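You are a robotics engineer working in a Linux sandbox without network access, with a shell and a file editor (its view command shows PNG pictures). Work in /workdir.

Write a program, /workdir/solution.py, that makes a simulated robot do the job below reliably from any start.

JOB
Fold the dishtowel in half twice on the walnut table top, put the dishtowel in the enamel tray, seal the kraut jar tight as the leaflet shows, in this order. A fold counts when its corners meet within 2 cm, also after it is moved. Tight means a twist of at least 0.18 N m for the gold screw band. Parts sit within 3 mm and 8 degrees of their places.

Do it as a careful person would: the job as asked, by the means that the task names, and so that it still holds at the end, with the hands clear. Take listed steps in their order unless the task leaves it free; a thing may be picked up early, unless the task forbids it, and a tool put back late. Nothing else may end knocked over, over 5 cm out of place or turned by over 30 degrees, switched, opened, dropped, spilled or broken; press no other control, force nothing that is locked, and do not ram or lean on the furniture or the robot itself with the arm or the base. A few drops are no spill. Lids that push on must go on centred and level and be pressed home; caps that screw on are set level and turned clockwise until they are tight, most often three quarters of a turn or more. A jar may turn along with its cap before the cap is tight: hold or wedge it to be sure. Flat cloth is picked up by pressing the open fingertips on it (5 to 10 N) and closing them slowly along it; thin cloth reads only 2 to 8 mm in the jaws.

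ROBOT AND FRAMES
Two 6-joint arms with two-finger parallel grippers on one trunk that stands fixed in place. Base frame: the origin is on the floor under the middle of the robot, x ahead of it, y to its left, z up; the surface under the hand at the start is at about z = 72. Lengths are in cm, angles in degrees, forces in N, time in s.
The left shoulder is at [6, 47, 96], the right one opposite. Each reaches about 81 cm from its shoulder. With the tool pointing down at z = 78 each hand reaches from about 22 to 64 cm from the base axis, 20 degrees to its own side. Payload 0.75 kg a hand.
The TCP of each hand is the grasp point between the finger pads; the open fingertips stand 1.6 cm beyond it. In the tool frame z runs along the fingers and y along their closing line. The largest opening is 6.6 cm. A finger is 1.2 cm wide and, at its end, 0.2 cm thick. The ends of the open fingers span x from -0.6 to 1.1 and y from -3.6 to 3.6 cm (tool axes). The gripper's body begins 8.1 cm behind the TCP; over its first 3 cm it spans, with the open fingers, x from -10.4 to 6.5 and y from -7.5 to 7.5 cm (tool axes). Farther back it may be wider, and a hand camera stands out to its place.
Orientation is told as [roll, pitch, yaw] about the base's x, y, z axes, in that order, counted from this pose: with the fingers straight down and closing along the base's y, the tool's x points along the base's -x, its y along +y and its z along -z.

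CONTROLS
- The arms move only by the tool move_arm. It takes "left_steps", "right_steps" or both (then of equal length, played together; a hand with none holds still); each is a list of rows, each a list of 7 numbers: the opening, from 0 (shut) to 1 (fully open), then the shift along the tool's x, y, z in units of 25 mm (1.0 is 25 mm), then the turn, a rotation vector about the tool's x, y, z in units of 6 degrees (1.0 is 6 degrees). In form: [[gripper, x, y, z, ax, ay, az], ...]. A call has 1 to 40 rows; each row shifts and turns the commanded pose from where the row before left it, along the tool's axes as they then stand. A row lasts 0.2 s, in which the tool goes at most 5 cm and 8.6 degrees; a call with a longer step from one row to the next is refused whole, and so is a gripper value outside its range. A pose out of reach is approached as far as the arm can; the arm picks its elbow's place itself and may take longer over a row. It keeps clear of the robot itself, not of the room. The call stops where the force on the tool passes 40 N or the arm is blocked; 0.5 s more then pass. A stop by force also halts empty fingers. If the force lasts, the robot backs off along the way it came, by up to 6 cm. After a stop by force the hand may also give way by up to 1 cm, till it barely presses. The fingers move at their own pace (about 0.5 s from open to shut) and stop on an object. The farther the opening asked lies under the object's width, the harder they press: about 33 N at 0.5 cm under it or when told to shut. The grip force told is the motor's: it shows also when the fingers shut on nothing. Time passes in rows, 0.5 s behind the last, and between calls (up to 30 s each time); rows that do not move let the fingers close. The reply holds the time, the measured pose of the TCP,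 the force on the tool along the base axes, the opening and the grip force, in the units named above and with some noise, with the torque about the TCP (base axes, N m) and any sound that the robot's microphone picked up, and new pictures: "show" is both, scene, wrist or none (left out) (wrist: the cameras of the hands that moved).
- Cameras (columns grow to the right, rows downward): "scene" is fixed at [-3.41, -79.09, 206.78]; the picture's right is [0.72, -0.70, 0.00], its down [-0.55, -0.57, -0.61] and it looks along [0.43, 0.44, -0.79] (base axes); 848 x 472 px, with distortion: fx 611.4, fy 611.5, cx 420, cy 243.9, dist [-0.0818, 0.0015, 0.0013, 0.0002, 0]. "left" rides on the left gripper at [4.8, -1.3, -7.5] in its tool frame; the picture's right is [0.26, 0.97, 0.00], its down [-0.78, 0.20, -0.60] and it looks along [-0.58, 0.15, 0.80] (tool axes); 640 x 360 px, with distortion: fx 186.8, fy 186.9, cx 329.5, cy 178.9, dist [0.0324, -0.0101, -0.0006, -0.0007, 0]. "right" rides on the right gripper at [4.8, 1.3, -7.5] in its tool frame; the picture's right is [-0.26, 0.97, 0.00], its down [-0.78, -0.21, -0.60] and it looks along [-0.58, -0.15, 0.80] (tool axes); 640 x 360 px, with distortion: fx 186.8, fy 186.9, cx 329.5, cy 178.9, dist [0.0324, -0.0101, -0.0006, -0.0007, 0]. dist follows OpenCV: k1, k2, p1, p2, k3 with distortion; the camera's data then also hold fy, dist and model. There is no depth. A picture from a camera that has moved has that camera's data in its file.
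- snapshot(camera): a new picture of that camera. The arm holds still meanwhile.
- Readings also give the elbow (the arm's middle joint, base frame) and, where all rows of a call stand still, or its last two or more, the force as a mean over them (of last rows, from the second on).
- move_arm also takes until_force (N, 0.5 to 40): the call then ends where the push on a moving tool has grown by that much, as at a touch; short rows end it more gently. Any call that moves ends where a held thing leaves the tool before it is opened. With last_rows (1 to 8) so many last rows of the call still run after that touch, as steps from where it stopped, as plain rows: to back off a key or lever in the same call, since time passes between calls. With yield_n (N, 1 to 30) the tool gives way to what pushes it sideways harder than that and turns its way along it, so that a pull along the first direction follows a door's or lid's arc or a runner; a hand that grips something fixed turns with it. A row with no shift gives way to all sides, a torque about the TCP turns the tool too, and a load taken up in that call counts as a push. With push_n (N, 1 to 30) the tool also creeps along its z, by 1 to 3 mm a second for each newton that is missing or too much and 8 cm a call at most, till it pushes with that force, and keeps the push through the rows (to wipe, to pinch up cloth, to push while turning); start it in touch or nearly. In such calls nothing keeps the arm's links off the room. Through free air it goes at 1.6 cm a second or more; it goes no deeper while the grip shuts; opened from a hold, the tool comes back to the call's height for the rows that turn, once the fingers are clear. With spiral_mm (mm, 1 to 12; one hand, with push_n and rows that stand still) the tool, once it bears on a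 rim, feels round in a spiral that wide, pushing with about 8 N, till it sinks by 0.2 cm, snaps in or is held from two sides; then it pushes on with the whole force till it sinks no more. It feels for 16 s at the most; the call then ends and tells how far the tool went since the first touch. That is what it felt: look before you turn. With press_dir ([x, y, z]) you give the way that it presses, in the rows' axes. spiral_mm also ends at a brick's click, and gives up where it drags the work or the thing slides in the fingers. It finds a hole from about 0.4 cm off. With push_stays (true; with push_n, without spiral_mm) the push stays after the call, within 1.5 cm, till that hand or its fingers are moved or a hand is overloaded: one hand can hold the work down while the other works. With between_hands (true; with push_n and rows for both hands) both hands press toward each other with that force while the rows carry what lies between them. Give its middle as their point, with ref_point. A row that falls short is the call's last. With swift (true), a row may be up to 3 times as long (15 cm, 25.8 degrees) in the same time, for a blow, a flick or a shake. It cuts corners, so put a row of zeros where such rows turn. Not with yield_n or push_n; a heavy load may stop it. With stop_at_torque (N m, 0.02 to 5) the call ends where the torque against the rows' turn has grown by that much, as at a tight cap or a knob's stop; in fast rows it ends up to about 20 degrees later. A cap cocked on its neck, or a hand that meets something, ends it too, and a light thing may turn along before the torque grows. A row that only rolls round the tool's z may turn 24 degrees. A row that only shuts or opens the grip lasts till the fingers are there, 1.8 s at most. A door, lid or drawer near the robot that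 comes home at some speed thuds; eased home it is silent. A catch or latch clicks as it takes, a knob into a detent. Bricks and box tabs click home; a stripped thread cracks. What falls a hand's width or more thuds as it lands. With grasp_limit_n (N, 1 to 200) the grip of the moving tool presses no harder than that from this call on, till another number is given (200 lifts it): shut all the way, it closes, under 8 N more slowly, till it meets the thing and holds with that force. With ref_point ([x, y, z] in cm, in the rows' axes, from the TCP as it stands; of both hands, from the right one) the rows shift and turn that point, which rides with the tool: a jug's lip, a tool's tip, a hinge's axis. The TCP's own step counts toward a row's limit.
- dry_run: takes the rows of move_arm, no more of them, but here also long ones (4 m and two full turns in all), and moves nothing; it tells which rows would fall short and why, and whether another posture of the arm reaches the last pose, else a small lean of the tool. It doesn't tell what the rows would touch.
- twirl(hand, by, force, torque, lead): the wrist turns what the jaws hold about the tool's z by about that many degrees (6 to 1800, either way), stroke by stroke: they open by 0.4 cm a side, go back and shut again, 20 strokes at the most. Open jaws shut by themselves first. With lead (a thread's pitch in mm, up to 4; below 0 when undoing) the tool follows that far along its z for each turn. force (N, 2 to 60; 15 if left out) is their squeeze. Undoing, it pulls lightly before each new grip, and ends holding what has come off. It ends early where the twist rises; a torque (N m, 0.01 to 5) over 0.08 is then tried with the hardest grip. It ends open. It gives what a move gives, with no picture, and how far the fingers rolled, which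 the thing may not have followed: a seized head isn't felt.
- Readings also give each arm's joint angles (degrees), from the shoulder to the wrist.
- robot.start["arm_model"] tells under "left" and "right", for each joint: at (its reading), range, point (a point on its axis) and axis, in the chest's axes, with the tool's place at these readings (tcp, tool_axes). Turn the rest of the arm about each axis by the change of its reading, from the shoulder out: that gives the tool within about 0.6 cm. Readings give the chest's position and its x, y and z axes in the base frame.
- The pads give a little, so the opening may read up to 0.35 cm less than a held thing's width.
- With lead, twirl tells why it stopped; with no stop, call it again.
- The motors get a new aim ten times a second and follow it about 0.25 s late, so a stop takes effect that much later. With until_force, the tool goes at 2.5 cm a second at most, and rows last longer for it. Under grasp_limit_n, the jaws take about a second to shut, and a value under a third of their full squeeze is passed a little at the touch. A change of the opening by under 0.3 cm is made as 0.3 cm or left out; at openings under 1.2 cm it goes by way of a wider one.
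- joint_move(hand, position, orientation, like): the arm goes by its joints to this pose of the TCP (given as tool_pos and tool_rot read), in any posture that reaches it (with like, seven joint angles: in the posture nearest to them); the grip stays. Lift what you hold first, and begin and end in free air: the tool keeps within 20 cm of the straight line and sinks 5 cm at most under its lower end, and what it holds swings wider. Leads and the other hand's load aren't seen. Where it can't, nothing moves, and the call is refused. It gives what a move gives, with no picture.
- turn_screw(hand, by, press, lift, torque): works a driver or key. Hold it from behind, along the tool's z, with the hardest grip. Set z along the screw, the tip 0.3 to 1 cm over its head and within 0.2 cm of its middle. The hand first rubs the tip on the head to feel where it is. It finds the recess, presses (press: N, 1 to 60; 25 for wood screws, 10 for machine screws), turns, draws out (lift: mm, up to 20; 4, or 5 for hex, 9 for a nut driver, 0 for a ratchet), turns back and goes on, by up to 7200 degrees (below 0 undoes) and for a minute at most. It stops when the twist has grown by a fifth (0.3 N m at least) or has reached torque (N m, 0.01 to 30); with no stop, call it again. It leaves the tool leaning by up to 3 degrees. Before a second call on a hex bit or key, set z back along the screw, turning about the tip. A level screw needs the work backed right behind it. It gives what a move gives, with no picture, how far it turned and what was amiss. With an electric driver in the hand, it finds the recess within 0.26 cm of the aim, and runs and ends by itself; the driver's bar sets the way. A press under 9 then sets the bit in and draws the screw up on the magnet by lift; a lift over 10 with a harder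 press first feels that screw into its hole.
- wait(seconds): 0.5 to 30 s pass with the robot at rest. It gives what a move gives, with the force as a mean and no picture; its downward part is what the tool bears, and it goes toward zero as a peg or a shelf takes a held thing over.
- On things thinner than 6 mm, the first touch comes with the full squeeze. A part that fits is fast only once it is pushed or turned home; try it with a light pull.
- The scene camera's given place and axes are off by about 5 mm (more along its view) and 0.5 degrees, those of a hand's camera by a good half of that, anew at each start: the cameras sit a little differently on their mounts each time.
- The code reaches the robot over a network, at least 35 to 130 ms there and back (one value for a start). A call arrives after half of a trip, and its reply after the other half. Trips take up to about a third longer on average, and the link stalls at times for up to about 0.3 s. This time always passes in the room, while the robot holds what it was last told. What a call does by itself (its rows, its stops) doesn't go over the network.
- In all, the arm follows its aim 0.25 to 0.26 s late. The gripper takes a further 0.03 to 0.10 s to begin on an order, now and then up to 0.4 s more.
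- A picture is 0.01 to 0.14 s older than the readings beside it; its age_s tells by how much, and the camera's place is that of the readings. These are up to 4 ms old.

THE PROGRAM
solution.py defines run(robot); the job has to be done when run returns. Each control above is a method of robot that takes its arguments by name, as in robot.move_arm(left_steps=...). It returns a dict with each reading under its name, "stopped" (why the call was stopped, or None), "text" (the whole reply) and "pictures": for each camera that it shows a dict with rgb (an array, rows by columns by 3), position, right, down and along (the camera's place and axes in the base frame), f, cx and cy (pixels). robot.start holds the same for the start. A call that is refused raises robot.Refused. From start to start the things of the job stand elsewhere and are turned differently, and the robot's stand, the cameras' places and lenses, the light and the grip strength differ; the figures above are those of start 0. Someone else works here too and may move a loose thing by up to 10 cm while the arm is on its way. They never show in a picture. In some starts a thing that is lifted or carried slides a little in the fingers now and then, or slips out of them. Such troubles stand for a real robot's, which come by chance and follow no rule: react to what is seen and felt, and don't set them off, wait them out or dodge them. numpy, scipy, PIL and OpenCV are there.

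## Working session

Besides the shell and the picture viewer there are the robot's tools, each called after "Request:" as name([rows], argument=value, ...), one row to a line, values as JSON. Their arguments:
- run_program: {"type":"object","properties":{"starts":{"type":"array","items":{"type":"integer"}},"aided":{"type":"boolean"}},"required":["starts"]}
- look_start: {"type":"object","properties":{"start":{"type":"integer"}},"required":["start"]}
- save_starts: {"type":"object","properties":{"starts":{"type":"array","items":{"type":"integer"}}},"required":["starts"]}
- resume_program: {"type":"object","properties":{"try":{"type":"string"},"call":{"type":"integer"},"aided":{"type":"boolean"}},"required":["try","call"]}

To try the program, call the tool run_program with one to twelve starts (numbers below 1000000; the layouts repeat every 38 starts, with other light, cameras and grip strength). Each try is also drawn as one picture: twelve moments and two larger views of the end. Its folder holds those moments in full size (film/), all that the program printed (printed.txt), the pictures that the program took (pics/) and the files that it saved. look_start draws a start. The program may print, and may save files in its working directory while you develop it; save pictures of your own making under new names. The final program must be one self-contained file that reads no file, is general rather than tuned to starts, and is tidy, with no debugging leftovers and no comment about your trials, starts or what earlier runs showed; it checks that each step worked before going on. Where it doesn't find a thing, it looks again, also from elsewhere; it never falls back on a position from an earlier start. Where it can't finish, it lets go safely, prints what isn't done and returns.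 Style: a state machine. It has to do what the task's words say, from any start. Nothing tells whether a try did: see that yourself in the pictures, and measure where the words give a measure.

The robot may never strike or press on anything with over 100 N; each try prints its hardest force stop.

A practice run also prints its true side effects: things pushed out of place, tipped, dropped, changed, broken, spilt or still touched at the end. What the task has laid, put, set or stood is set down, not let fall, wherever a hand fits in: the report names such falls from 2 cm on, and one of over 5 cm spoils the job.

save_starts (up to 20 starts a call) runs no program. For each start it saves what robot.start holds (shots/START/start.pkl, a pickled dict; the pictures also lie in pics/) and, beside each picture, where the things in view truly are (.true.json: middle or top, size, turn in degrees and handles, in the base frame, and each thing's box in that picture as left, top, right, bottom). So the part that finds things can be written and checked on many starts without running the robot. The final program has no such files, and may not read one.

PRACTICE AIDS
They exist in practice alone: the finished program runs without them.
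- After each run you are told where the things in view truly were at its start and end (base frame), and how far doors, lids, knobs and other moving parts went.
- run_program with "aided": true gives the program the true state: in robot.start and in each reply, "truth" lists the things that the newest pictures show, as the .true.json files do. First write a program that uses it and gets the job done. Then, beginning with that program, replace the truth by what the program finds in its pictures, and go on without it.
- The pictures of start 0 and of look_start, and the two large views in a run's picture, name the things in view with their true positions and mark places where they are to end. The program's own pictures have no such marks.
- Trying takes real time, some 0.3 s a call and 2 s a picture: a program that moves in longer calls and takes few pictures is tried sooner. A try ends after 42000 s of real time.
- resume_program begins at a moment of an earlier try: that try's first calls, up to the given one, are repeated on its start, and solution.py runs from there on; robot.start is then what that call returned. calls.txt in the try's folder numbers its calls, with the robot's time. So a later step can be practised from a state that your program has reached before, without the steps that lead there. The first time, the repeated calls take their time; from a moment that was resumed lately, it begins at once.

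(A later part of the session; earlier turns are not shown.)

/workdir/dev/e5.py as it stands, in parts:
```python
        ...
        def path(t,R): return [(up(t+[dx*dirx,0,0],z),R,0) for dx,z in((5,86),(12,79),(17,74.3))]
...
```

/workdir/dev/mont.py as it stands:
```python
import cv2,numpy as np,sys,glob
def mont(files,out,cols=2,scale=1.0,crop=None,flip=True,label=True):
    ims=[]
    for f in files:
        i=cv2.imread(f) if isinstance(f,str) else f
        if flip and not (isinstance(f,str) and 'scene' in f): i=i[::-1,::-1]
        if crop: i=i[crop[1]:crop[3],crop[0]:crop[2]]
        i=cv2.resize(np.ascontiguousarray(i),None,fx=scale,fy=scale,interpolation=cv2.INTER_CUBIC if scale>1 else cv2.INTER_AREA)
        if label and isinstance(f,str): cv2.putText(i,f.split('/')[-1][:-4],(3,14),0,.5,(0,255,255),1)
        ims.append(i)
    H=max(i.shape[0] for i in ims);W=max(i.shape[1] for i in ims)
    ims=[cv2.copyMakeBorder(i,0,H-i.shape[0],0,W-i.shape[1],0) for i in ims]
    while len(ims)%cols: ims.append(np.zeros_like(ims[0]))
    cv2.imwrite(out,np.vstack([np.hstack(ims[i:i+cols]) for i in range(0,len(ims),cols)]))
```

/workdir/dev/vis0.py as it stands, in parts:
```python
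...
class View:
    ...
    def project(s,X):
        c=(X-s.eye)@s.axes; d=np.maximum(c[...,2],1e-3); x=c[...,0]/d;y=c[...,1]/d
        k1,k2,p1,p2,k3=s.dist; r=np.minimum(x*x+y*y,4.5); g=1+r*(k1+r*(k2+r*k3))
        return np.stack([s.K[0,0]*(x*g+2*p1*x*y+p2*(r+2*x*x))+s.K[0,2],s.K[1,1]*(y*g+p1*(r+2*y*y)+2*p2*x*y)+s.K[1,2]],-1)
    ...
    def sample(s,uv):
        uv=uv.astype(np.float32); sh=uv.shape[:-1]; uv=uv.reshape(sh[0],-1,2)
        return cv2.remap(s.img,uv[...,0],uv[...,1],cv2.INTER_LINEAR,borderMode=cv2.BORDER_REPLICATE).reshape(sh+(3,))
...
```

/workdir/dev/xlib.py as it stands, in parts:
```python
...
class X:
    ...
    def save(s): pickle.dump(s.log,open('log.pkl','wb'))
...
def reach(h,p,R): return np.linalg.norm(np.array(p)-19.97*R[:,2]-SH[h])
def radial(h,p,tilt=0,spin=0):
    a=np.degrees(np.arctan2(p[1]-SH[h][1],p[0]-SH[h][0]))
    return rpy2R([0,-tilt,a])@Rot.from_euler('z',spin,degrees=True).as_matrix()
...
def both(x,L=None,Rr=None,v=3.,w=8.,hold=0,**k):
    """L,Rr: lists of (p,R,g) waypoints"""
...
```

```bash
cd /workdir; for s in 3 4 5 14 16 20; do echo == $s; head -8 runs/007_start$s/log.txt | cut -c1-200; ls runs/007_start$s/pics | tr '\n' ' '; done; python -c "
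import sys; sys.path.insert(0,'dev')
from mont import mont
import glob
f=[]
for s in (3,4,5,14):
    p=sorted(glob.glob(f'runs/007_start{s}/pics/*.png'))
    f+=[q for q in p if 'left' in q and '000' not in q][:1]+[q for q in p if 'right' in q and '000_' not in q][:1]
print(f)
mont(f,'v/a.png',2,1.0)
"
```

```text
== 3
above t=3.8 l:[46.12, 18.79, 75.35] Fz4.3 w6.59 r:[45.64, -17.9, 75.48] Fz3.6 w6.59 stop=None
      [[30.7, 20.8, 72.1], [30.7, -19.4, 72.1], [60.5, -20.4, 72.1], [60.4, 19.9, 72.1]] top 72.2
press t=5.5 l:[46.07, 18.77, 73.85] Fz13.9 w6.59 r:[45.61, -17.92, 73.99] Fz12.9 w6.59 stop=None
      [[30.7, 20.8, 72.1], [30.8, -19.5, 72.1], [60.5, -20.4, 72.1], [60.4, 19.9, 72.1]] top 72.2
pinch t=19.7 l:[46.39, 18.48, 73.81] Fz11.9 w0.22 r:[45.75, -17.73, 73.88] Fz11.5 w0.0 stop=None
      [[34.0, 20.8, 72.1], [34.3, -19.5, 72.1], [63.5, -18.9, 72.1], [58.7, 21.0, 72.1]] top 73.9
lift t=21.4 l:[44.59, 19.53, 77.25] Fz-7.4 w0.22 r:[44.79, -18.88, 77.59] Fz-6.5 w0.0 stop=None
      [[32.8, 21.6, 72.1], [33.8, -18.6, 72.1], [63.5, -17.0, 72.1], [56.5, 22.5, 72.1]] top 76.9
000_left.json 000_left.png 000_right.json 000_right.png 000_scene.json 000_scene.png 004_left.json 004_left.png 004_right.json 004_right.png 006_scene.json 006_scene.png == 4
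above t=3.8 l:[45.93, 18.87, 75.18] Fz3.5 w5.3 r:[45.76, -18.13, 75.34] Fz5.0 w5.3 stop=None
      [[30.7, 20.8, 72.1], [30.7, -19.4, 72.1], [60.5, -20.4, 72.1], [60.4, 19.9, 72.1]] top 72.2
press t=5.6 l:[45.94, 18.9, 73.73] Fz15.0 w5.34 r:[45.78, -18.08, 73.75] Fz11.5 w5.28 stop=None
      [[30.8, 20.8, 72.1], [30.8, -19.5, 72.1], [60.4, -20.4, 72.1], [60.3, 19.9, 72.1]] top 72.2
pinch t=16.3 l:[46.11, 18.71, 73.74] Fz13.3 w0.21 r:[46.13, -17.87, 73.73] Fz13.0 w0.25 stop=None
      [[33.7, 20.9, 72.1], [33.5, -19.3, 72.1], [58.6, -20.5, 72.1], [58.9, 19.7, 72.1]] top 74.0
lift t=17.9 l:[44.67, 18.97, 77.52] Fz-7.5 w0.19 r:[44.69, -18.44, 77.31] Fz-6.7 w0.25 stop=None
      [[33.1, 20.9, 72.1], [33.2, -19.3, 72.1], [56.1, -20.6, 72.1], [55.9, 19.6, 72.1]] top 77.6
000_left.json 000_left.png 000_right.json 000_right.png 000_scene.json 000_scene.png 004_left.json 004_left.png 004_right.json 004_right.png 006_scene.json 006_scene.png 007_scene.json 007_scene.png 008_left.json 008_left.png 008_right.json 008_right.png 008_scene.json 008_scene.png 010_left.json 010_left.png 010_right.json 010_right.png 010_scene.json 010_scene.png 015_right.json 015_right.png 017_scene.json 017_scene.png 018_scene.json 018_scene.png 019_right.json 019_right.png 019_scene.json 019_scene.png 021_right.json 021_right.png 021_scene.json 021_scene.png == 5
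above t=3.8 l:[43.09, 17.22, 75.18] Fz3.1 w6.6 r:[45.0, -16.64, 75.37] Fz3.8 w6.6 stop=None
      [[28.0, 20.0, 72.1], [29.8, -20.1, 72.1], [59.5, -19.8, 72.1], [57.7, 20.4, 72.1]] top 72.2
press t=5.6 l:[43.06, 17.24, 73.82] Fz13.6 w6.6 r:[45.04, -16.62, 73.8] Fz11.7 w6.56 stop=None
      [[28.1, 20.1, 72.1], [29.9, -20.2, 72.1], [59.5, -19.8, 72.1], [57.7, 20.4, 72.1]] top 72.2
pinch t=15.3 l:[43.15, 17.07, 73.75] Fz12.3 w0.0 r:[45.41, -16.55, 73.63] Fz12.0 w0.0 stop=None
      [[32.5, 21.8, 72.1], [27.7, -17.9, 72.1], [56.1, -21.7, 72.1], [60.4, 18.3, 72.1]] top 72.2
lift t=16.9 l:[42.26, 17.8, 77.5] Fz-6.6 w0.0 r:[43.94, -17.47, 77.3] Fz-6.3 w0.0 stop=None
      [[31.8, 22.0, 72.1], [26.8, -17.5, 72.1], [55.5, -22.1, 72.1], [60.6, 17.9, 72.1]] top 72.2
000_left.json 000_left.png 000_right.json 000_right.png 000_scene.json 000_scene.png 004_left.json 004_left.png 004_right.json 004_right.png 006_scene.json 006_scene.png == 14
above t=3.8 l:[47.09, 15.56, 75.05] Fz3.9 w5.29 r:[47.11, -18.1, 75.24] Fz4.5 w5.29 stop=None
      [[32.1, 19.4, 72.1], [32.1, -20.8, 72.1], [61.8, -21.8, 72.1], [61.8, 18.4, 72.1]] top 72.2
press t=5.5 l:[47.12, 15.54, 73.86] Fz11.8 w5.33 r:[47.11, -18.09, 73.88] Fz12.9 w5.33 stop=None
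      [[32.2, 19.5, 72.1], [32.2, -20.8, 72.1], [61.8, -21.8, 72.1], [61.8, 18.5, 72.1]] top 72.2
pinch t=13.3 l:[47.15, 15.31, 73.76] Fz9.9 w0.14 r:[47.13, -17.93, 73.78] Fz11.4 w0.0 stop=None
      [[35.1, 19.4, 72.1], [35.2, -20.9, 72.1], [63.9, -21.7, 72.1], [63.9, 18.4, 72.1]] top 72.6
lift t=14.8 l:[46.16, 16.51, 77.18] Fz-6.2 w0.0 r:[45.95, -19.04, 77.04] Fz-7.7 w0.0 stop=None
      [[34.6, 19.2, 72.1], [34.5, -20.9, 72.1], [64.0, -22.0, 72.1], [64.0, 18.3, 72.1]] top 72.2
000_left.json 000_left.png 000_right.json 000_right.png 000_scene.json 000_scene.png 004_left.json 004_left.png 004_right.json 004_right.png 006_scene.json 006_scene.png == 16
above t=3.8 l:[48.51, 17.61, 74.62] Fz4.6 w6.6 r:[48.27, -19.34, 75.41] Fz4.4 w6.6 stop=None
      [[33.5, 19.6, 72.1], [33.3, -20.6, 72.1], [63.0, -21.8, 72.1], [63.2, 18.4, 72.1]] top 72.2
press t=5.5 l:[48.84, 17.4, 73.91] Fz16.1 w6.6 r:[48.33, -19.3, 73.93] Fz18.1 w6.6 stop=None
      [[33.9, 19.7, 72.1], [33.5, -20.6, 72.1], [63.0, -21.8, 72.1], [63.2, 18.4, 72.1]] top 72.2
pinch t=13.5 l:[49.2, 17.21, 73.87] Fz12.8 w0.42 r:[48.47, -19.15, 73.88] Fz14.2 w0.0 stop=None
      [[37.1, 19.7, 72.1], [37.0, -20.6, 72.1], [65.8, -20.3, 72.1], [62.4, 19.7, 72.1]] top 73.6
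lift t=15.4 l:[47.57, 18.22, 76.69] Fz-7.6 w0.19 r:[47.21, -20.34, 76.86] Fz-9.1 w0.0 stop=None
      [[35.7, 20.1, 72.1], [36.6, -20.1, 72.1], [66.2, -18.3, 72.1], [59.7, 21.5, 72.1]] top 76.3
000_left.json 000_left.png 000_right.json 000_right.png 000_scene.json 000_scene.png 004_left.json 004_left.png 004_right.json 004_right.png 006_scene.json 006_scene.png == 20
above t=3.8 l:[45.73, 23.95, 74.96] Fz3.8 w4.0 r:[45.65, -13.17, 76.01] Fz3.9 w4.0 stop=None
      [[30.7, 25.8, 72.1], [30.7, -14.4, 72.1], [60.5, -15.4, 72.1], [60.4, 24.9, 72.1]] top 72.2
press t=5.6 l:[45.85, 23.97, 73.76] Fz13.4 w3.96 r:[45.54, -13.28, 73.91] Fz4.0 w4.0 stop=None
      [[30.8, 25.9, 72.1], [30.7, -14.4, 72.1], [60.5, -15.4, 72.1], [60.4, 24.9, 72.1]] top 72.2
pinch t=10.0 l:[46.11, 24.0, 73.71] Fz11.6 w0.0 r:[45.82, -13.02, 73.7] Fz10.6 w0.0 stop=None
      [[29.7, 24.8, 72.1], [32.9, -15.3, 72.1], [61.8, -14.1, 72.1], [58.7, 26.0, 72.1]] top 72.3
lift t=11.6 l:[44.74, 24.56, 77.54] Fz-6.9 w0.0 r:[44.91, -14.11, 77.07] Fz-6.4 w0.0 stop=None
      [[29.4, 24.3, 72.1], [32.4, -15.8, 72.1], [61.6, -14.2, 72.1], [58.3, 25.9, 72.1]] top 72.9
000_left.json 000_left.png 000_right.json 000_right.png 000_scene.json 000_scene.png 004_left.json 004_left.png 004_right.json 004_right.png 005_scene.json 005_scene.png ['runs/007_start3/pics/004_left.png', 'runs/007_start3/pics/004_right.png', 'runs/007_start4/pics/004_left.png', 'runs/007_start4/pics/004_right.png', 'runs/007_start5/pics/004_left.png', 'runs/007_start5/pics/004_right.png', 'runs/007_start14/pics/004_left.png', 'runs/007_start14/pics/004_right.png']
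```

View /workdir/v/a.png

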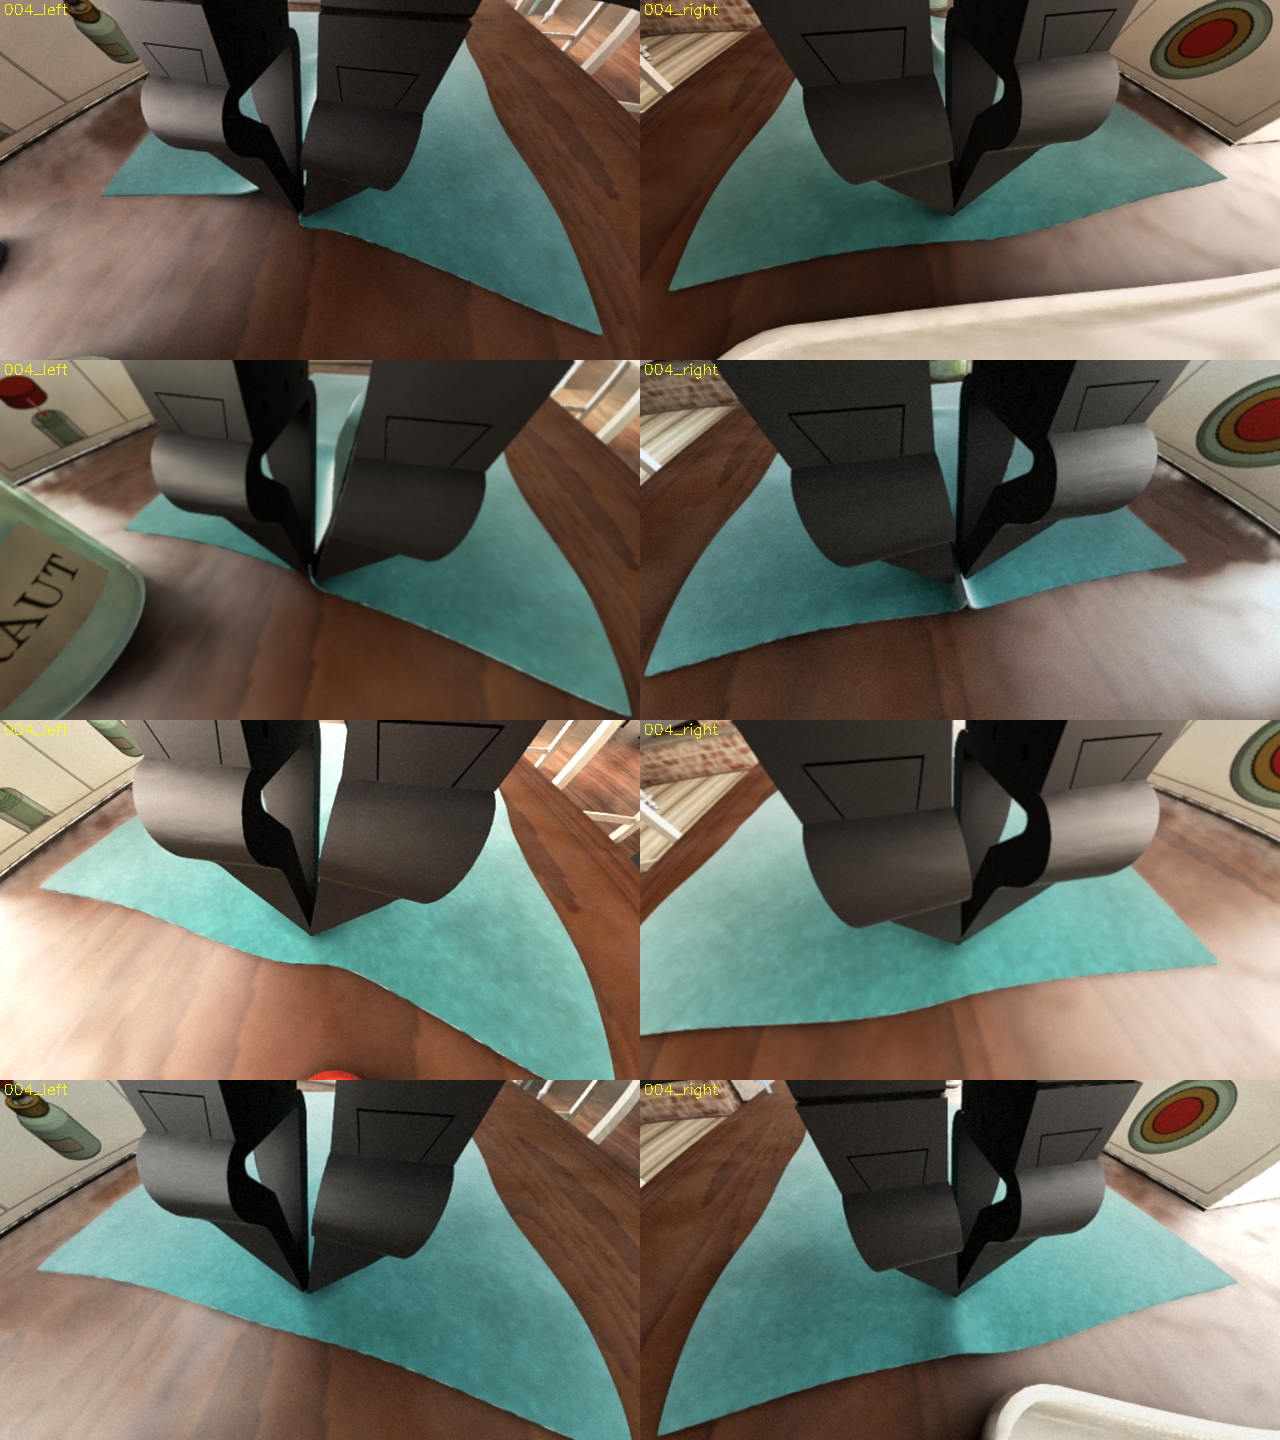

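View /workdir/runs/007_start4/film.png

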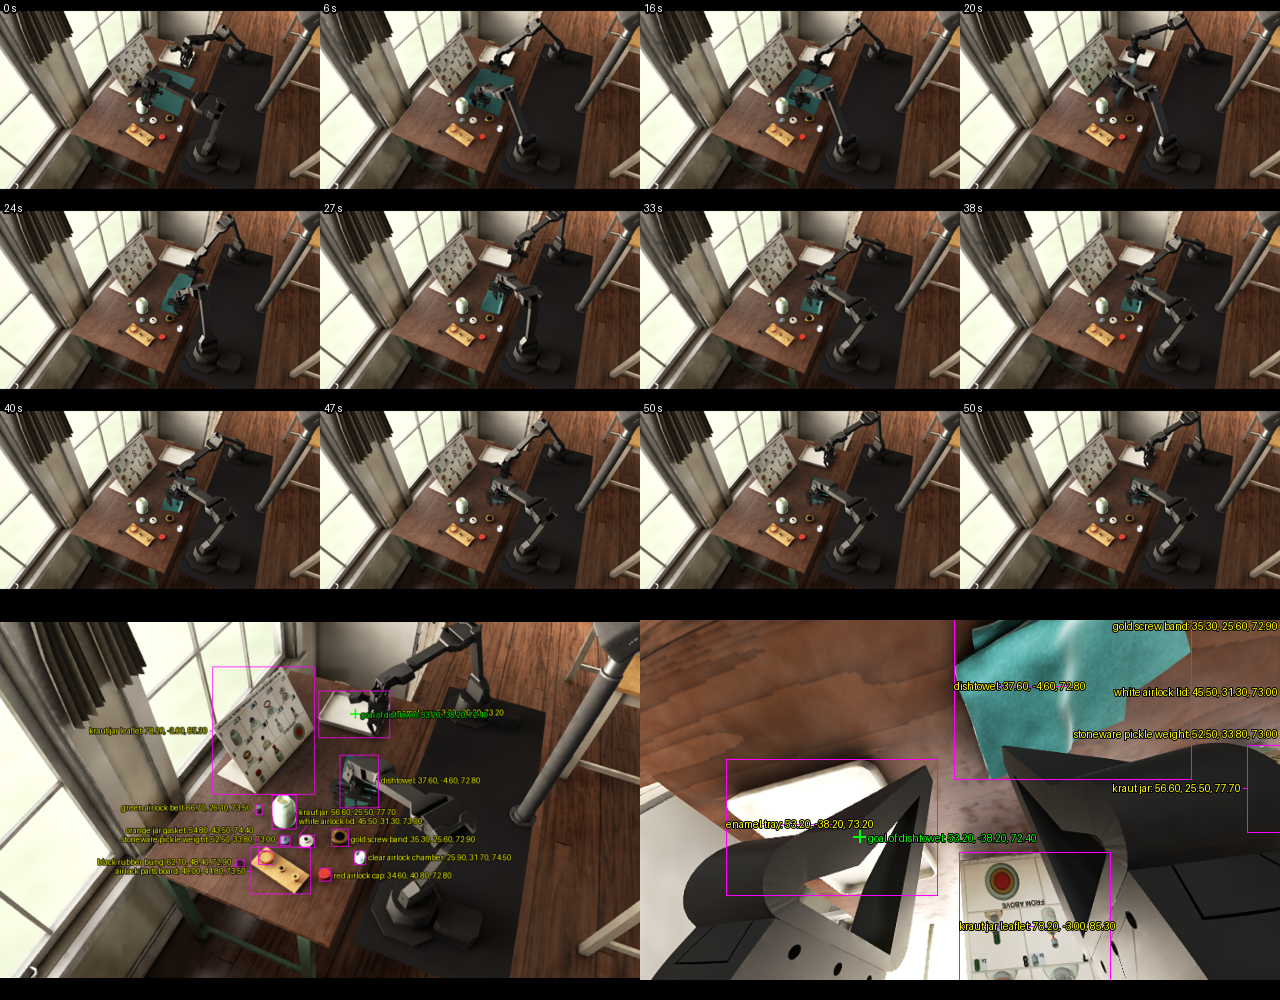

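```bash
cd /workdir; cat > dev/e6.py <<'E'
def run(robot):
    x=X(robot); rng=np.random.default_rng(1)
    try:
        for i in range(30):
            W={}
            for h,sg in(('left',1),('right',-1)):
                while True:
                    if i%3==0 or i==0:
                        p=np.array([rng.uniform(32,50),sg*rng.uniform(16,45),rng.uniform(88,97)])
                        R=radial(h,p,rng.uniform(-5,20),rng.uniform(-70,70))@Rot.from_euler('x',rng.uniform(-12,12),degrees=True).as_matrix()
                    else:
                        p=x.cmd[h][0]+rng.uniform(-2.5,2.5,3)*[1,1,.5]; R=x.cmd[h][1]
                    if reach(h,p,R)<58 and p[2]>87: break
                W[h]=[(p,R,[1,.5,0,.75,.25][i//6])]
            both(x,W['left'],W['right'],v=4,hold=2,show='wrist')
    finally: x.save()
E
cat dev/xlib.py dev/e6.py > solution.py; python -c "
import json
t=json.load(open('shots/3/pics/000_scene.true.json'))
for o in (t if isinstance(t,list) else t['things']): print({k:v for k,v in o.items() if k not in('box',)})
" | cut -c1-420
```

```text
{'name': 'dishtowel', 'centre': [45.9, -0.1, 72.1], 'corners': [[30.7, 20.8, 72.1], [30.7, -19.4, 72.1], [60.5, -20.4, 72.1], [60.4, 19.9, 72.1]], 'top_z': 72.2, 'own_corners': [[30.7, 20.8, 72.1], [30.7, -19.4, 72.1], [60.5, -20.4, 72.1], [60.4, 19.9, 72.1]], 'lies_open': 1.0}
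{'name': 'walnut table top', 'top': [59.0, 2.0, 72.0], 'size': [119.0, 69.0], 'yaw': -90.0}
{'name': 'enamel tray', 'top': [50.7, -34.0, 72.4], 'size': [21.0, 26.0], 'yaw': -96.0}
{'name': 'kraut jar', 'centre': [51.0, 30.5, 77.7], 'size': [8.2, 8.2, 11.5], 'yaw': 166.0, 'tilt': 0, 'foot_top_z': [72.0, 83.5]}
{'name': 'stoneware pickle weight', 'centre': [61.9, 26.5, 73.0], 'size': [3.6, 3.6, 2.0], 'yaw': 3.0, 'tilt': 0, 'foot_top_z': [72.0, 74.0]}
{'name': 'orange jar gasket', 'centre': [57.7, 45.5, 74.4], 'size': [5.1, 5.1, 0.4], 'yaw': -96.0, 'tilt': 0, 'foot_top_z': [74.2, 74.6]}
{'name': 'white airlock lid', 'centre': [37.8, 30.6, 73.0], 'size': [5.1, 5.1, 2.0], 'yaw': 128.0, 'tilt': 0, 'foot_top_z': [72.0, 74.0]}
{'name': 'black rubber bung', 'centre': [65.6, 43.7, 72.9], 'size': [2.2, 2.2, 1.9], 'yaw': 84.0, 'tilt': 0, 'foot_top_z': [72.0, 73.9]}
{'name': 'clear airlock chamber', 'centre': [51.9, 51.9, 74.5], 'size': [3.2, 3.2, 5.1], 'yaw': 129.0, 'tilt': 0, 'foot_top_z': [72.0, 77.1]}
{'name': 'green airlock bell', 'centre': [69.7, 31.0, 73.5], 'size': [1.9, 1.9, 3.1], 'yaw': -70.0, 'tilt': 0, 'foot_top_z': [72.0, 75.1]}
{'name': 'gold screw band', 'centre': [33.9, 46.8, 72.9], 'size': [5.8, 5.8, 1.9], 'yaw': -153.0, 'tilt': 0, 'foot_top_z': [72.0, 73.9]}
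{'name': 'red airlock cap', 'centre': [29.0, 31.0, 72.8], 'size': [3.8, 3.8, 1.6], 'yaw': -39.0, 'tilt': 0, 'foot_top_z': [72.0, 73.6]}
{'name': 'airlock parts board', 'centre': [51.7, 46.2, 73.5], 'size': [8.0, 19.0, 3.0], 'yaw': -96.0, 'tilt': 0, 'foot_top_z': [72.0, 75.0]}
{'name': 'enamel tray', 'centre': [50.7, -34.0, 73.2], 'size': [22.0, 27.0, 2.5], 'yaw': -96.0, 'tilt': 0, 'foot_top_z': [72.0, 74.5]}
```

Request:
run_program(starts=[3,5,14], aided=true)

```text
start 3: the program ran to its end; ended at 49 s after 30 calls; force stops 0; side effects: none; picture: runs/008_start3/film.png
truly, at the start (base frame, cm): dishtowel middle [45.9, -0.1, 72.1], its own corners [[30.7, 20.8, 72.1], [30.7, -19.4, 72.1], [60.5, -20.4, 72.1], [60.4, 19.9, 72.1]], 100% lying open; walnut table top top [59.0, 2.0, 72.0], turned -90.0 degrees; enamel tray top [50.7, -34.0, 72.4], turned -96.0 degrees; kraut jar middle [51.0, 30.5, 77.7], turned 166.0 degrees; stoneware pickle weight middle [61.9, 26.5, 73.0], turned 3.0 degrees; orange jar gasket middle [57.7, 45.5, 74.4], turned -96.0 degrees; white airlock lid middle [37.8, 30.6, 73.0], turned 128.0 degrees; black rubber bung middle [65.6, 43.7, 72.9], turned 84.0 degrees; clear airlock chamber middle [51.9, 51.9, 74.5], turned 129.0 degrees; green airlock bell middle [69.7, 31.0, 73.5], turned -70.0 degrees; gold screw band middle [33.9, 46.8, 72.9], turned -153.0 degrees; red airlock cap middle [29.0, 31.0, 72.8], turned -39.0 degrees; airlock parts board middle [51.7, 46.2, 73.5], turned -96.0 degrees; enamel tray middle [50.7, -34.0, 73.2], turned -96.0 degrees
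truly, at the end (base frame, cm): dishtowel middle [45.9, -0.1, 72.1], its own corners [[30.7, 20.8, 72.1], [30.7, -19.4, 72.1], [60.5, -20.4, 72.1], [60.4, 19.9, 72.1]], 100% lying open; walnut table top top [59.0, 2.0, 72.0], turned -90.0 degrees; enamel tray top [50.7, -34.0, 72.4], turned -96.0 degrees; kraut jar middle [51.0, 30.5, 77.7], turned 166.0 degrees; stoneware pickle weight middle [61.9, 26.5, 73.0], turned 3.0 degrees; orange jar gasket middle [57.7, 45.5, 74.4], turned -96.0 degrees; white airlock lid middle [37.8, 30.6, 73.0], turned 128.0 degrees; black rubber bung middle [65.6, 43.7, 72.9], turned 84.0 degrees; clear airlock chamber middle [51.9, 51.9, 74.5], turned 129.0 degrees; green airlock bell middle [69.7, 31.0, 73.5], turned -70.0 degrees; gold screw band middle [33.9, 46.8, 72.9], turned -153.0 degrees; red airlock cap middle [29.0, 31.0, 72.8], turned -39.0 degrees; enamel tray middle [50.7, -34.0, 73.2], turned -96.0 degrees; airlock parts board middle [51.7, 46.2, 73.5], turned -96.0 degrees

start 5: the program ran to its end; ended at 49 s after 30 calls; force stops 0; side effects: none; picture: runs/008_start5/film.png
truly, at the start (base frame, cm): dishtowel middle [44.2, -0.2, 72.1], its own corners [[28.0, 20.0, 72.1], [29.8, -20.1, 72.1], [59.5, -19.8, 72.1], [57.7, 20.4, 72.1]], 100% lying open; walnut table top top [59.0, 2.0, 72.0], turned -90.0 degrees; kraut jar middle [52.9, 33.0, 77.7], turned -90.0 degrees; stoneware pickle weight middle [45.3, 54.7, 73.0], turned -55.0 degrees; orange jar gasket middle [56.5, 43.0, 74.4], turned -90.0 degrees; white airlock lid middle [66.5, 47.4, 73.0], turned -114.0 degrees; black rubber bung middle [51.9, 49.0, 72.9], turned -23.0 degrees; clear airlock chamber middle [37.5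, 26.7, 74.5], turned 41.0 degrees; green airlock bell middle [72.1, 30.7, 73.5], turned 37.0 degrees; gold screw band middle [28.6, 36.0, 72.9], turned 167.0 degrees; red airlock cap middle [40.9, 24.5, 72.8], turned 122.0 degrees; airlock parts board middle [50.5, 43.0, 73.5], turned -90.0 degrees; kraut jar leaflet middle [75.6, -0.2, 85.3], turned -83.0 degrees
truly, at the end (base frame, cm): dishtowel middle [44.2, -0.2, 72.1], its own corners [[28.0, 20.0, 72.1], [29.8, -20.1, 72.1], [59.5, -19.8, 72.1], [57.7, 20.4, 72.1]], 100% lying open; walnut table top top [59.0, 2.0, 72.0], turned -90.0 degrees; enamel tray top [56.0, -38.0, 72.4], turned -95.0 degrees; kraut jar middle [52.9, 33.0, 77.7], turned -90.0 degrees; stoneware pickle weight middle [45.3, 54.7, 73.0], turned -55.0 degrees; orange jar gasket middle [56.5, 43.0, 74.4], turned -90.0 degrees; white airlock lid middle [66.5, 47.4, 73.0], turned -114.0 degrees; black rubber bung middle [51.9, 49.0, 72.9], turned -23.0 degrees; clear airlock chamber middle [37.5, 26.7, 74.5], turned 41.0 degrees; green airlock bell middle [72.1, 30.7, 73.5], turned 37.0 degrees; gold screw band middle [28.6, 36.0, 72.9], turned 167.0 degrees; red airlock cap middle [40.9, 24.5, 72.8], turned 122.0 degrees; enamel tray middle [56.0, -38.0, 73.2], turned -95.0 degrees; airlock parts board middle [50.5, 43.0, 73.5], turned -90.0 degrees

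start 14: the program ran to its end; ended at 48 s after 30 calls; force stops 0; side effects: none; picture: runs/008_start14/film.png
truly, at the start (base frame, cm): dishtowel middle [47.4, -1.5, 72.1], its own corners [[32.1, 19.4, 72.1], [32.1, -20.8, 72.1], [61.8, -21.8, 72.1], [61.8, 18.4, 72.1]], 100% lying open; walnut table top top [59.0, 2.0, 72.0], turned -90.0 degrees; enamel tray top [54.0, -38.2, 72.4], turned -117.0 degrees; kraut jar middle [50.1, 29.1, 77.7], turned -71.0 degrees; stoneware pickle weight middle [67.7, 33.8, 73.0], turned -110.0 degrees; orange jar gasket middle [56.5, 43.0, 74.4], turned -90.0 degrees; white airlock lid middle [60.8, 32.5, 73.0], turned 98.0 degrees; black rubber bung middle [62.9, 40.4, 72.9], turned -159.0 degrees; clear airlock chamber middle [26.3, 29.6, 74.5], turned 118.0 degrees; green airlock bell middle [36.7, 33.7, 73.5], turned 156.0 degrees; gold screw band middle [55.5, 55.7, 72.9], turned -122.0 degrees; red airlock cap middle [37.7, 24.5, 72.8], turned -49.0 degrees; airlock parts board middle [50.5, 43.0, 73.5], turned -90.0 degrees
truly, at the end (base frame, cm): dishtowel middle [47.4, -1.5, 72.1], its own corners [[32.1, 19.4, 72.1], [32.1, -20.8, 72.1], [61.8, -21.8, 72.1], [61.8, 18.4, 72.1]], 100% lying open; walnut table top top [59.0, 2.0, 72.0], turned -90.0 degrees; enamel tray top [54.0, -38.2, 72.4], turned -117.0 degrees; kraut jar middle [50.1, 29.1, 77.7], turned -71.0 degrees; stoneware pickle weight middle [67.7, 33.8, 73.0], turned -110.0 degrees; orange jar gasket middle [56.5, 43.0, 74.4], turned -90.0 degrees; white airlock lid middle [60.8, 32.5, 73.0], turned 98.0 degrees; black rubber bung middle [62.9, 40.4, 72.9], turned -159.0 degrees; clear airlock chamber middle [26.3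, 29.6, 74.5], turned 118.0 degrees; green airlock bell middle [36.7, 33.7, 73.5], turned 156.0 degrees; gold screw band middle [55.5, 55.7, 72.9], turned -122.0 degrees; red airlock cap middle [37.7, 24.5, 72.8], turned -49.0 degrees; enamel tray middle [54.0, -38.2, 73.2], turned -117.0 degrees; airlock parts board middle [50.5, 43.0, 73.5], turned -90.0 degrees
```

```bash
cd /workdir; python -c "
import sys; sys.path.insert(0,'dev')
from mont import mont
import glob
f=[]
for s in (3,5,14):
    p=sorted(glob.glob(f'runs/008_start{s}/pics/*left.png')); q=sorted(glob.glob(f'runs/008_start{s}/pics/*right.png'))
    f+=[p[2],q[14]] if s!=5 else [p[20],q[5]]
mont(f,'v/a.png',2,1.0)
"
```

```text
(no output)
```

View /workdir/v/a.png

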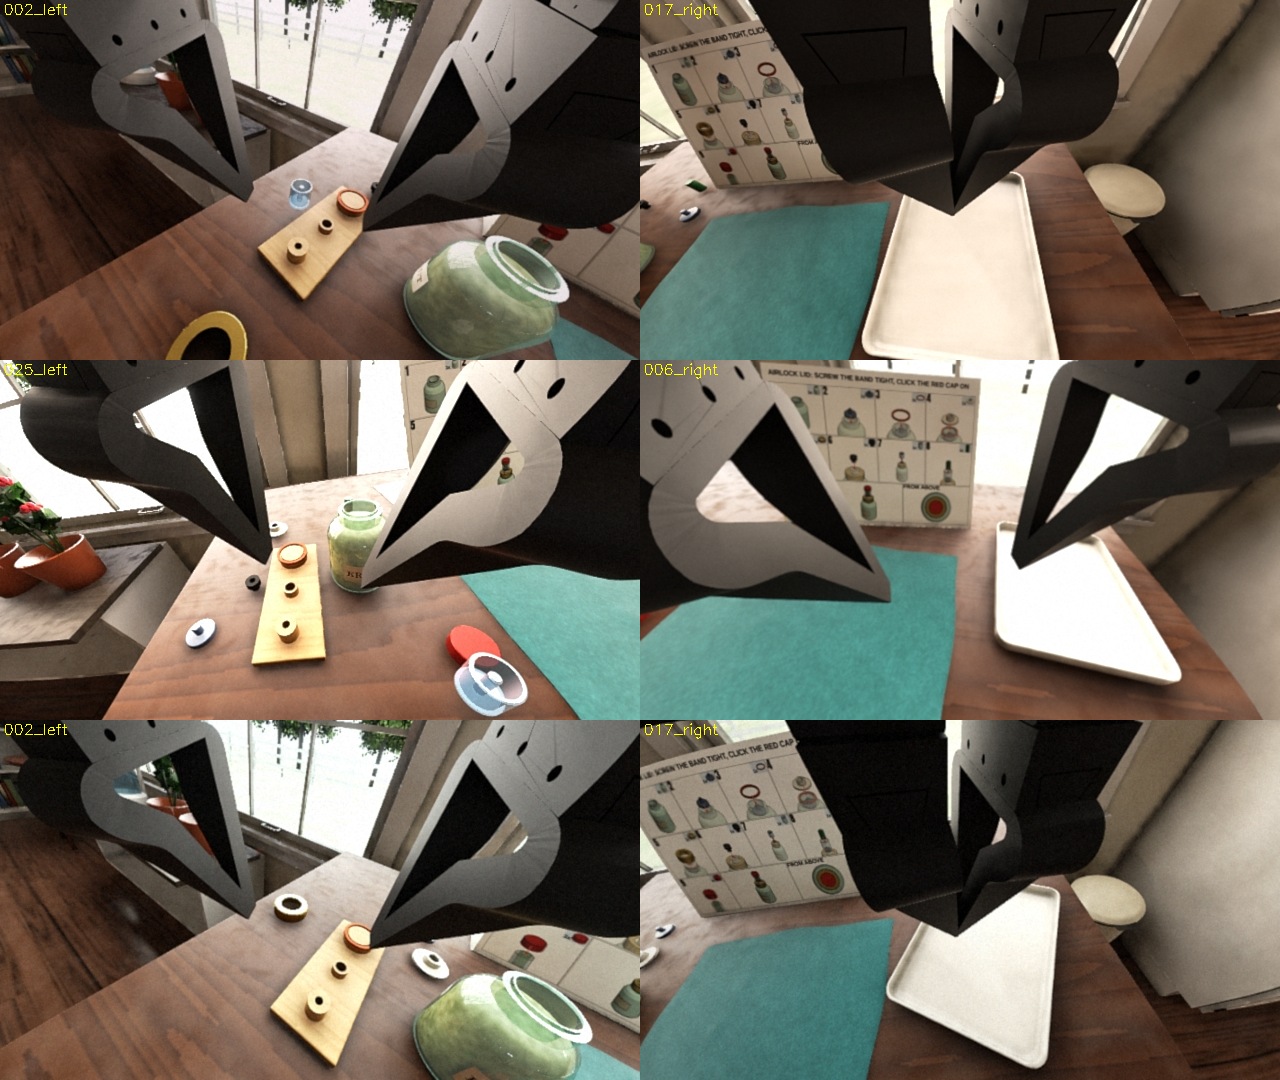

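```bash
cd /workdir/dev; cat > loc0.py <<'E'
import pickle,sys
from vis0 import *
from mont import mont
def ortho(v,x0,x1,y0,y1,res,z=72.):
    xs=np.arange(x0,x1,res);ys=np.arange(y0,y1,res)
    P=np.stack(list(np.meshgrid(xs,ys,indexing='ij'))+[np.full((len(xs),len(ys)),z)],-1)
    uv=v.project(P); ok=((P-v.eye)@v.axes[:,2]>1)&(uv[...,0]>1)&(uv[...,0]<638)&(uv[...,1]>1)&(uv[...,1]<358)
    return v.sample(uv),ok
if __name__=='__main__':
    T=[]
    for s in(3,5,14):
        L=pickle.load(open(f'../runs/008_start{s}/log.pkl','rb'))
        for i in(2,8,20):
            v=View(L[i][2]['pictures']['left']); im,ok=ortho(v,22,64,14,56,.1)
            g=np.log(im.sum(2)+20); h=cv2.GaussianBlur(g,(0,0),1)-cv2.GaussianBlur(g,(0,0),5)
            T.append(cv2.cvtColor((np.clip(128+h*2500,0,255)*ok).astype(np.uint8),cv2.COLOR_GRAY2BGR))
    mont(T,'../v/a.png',3)
E
python loc0.py
```

```text
(no output)
```

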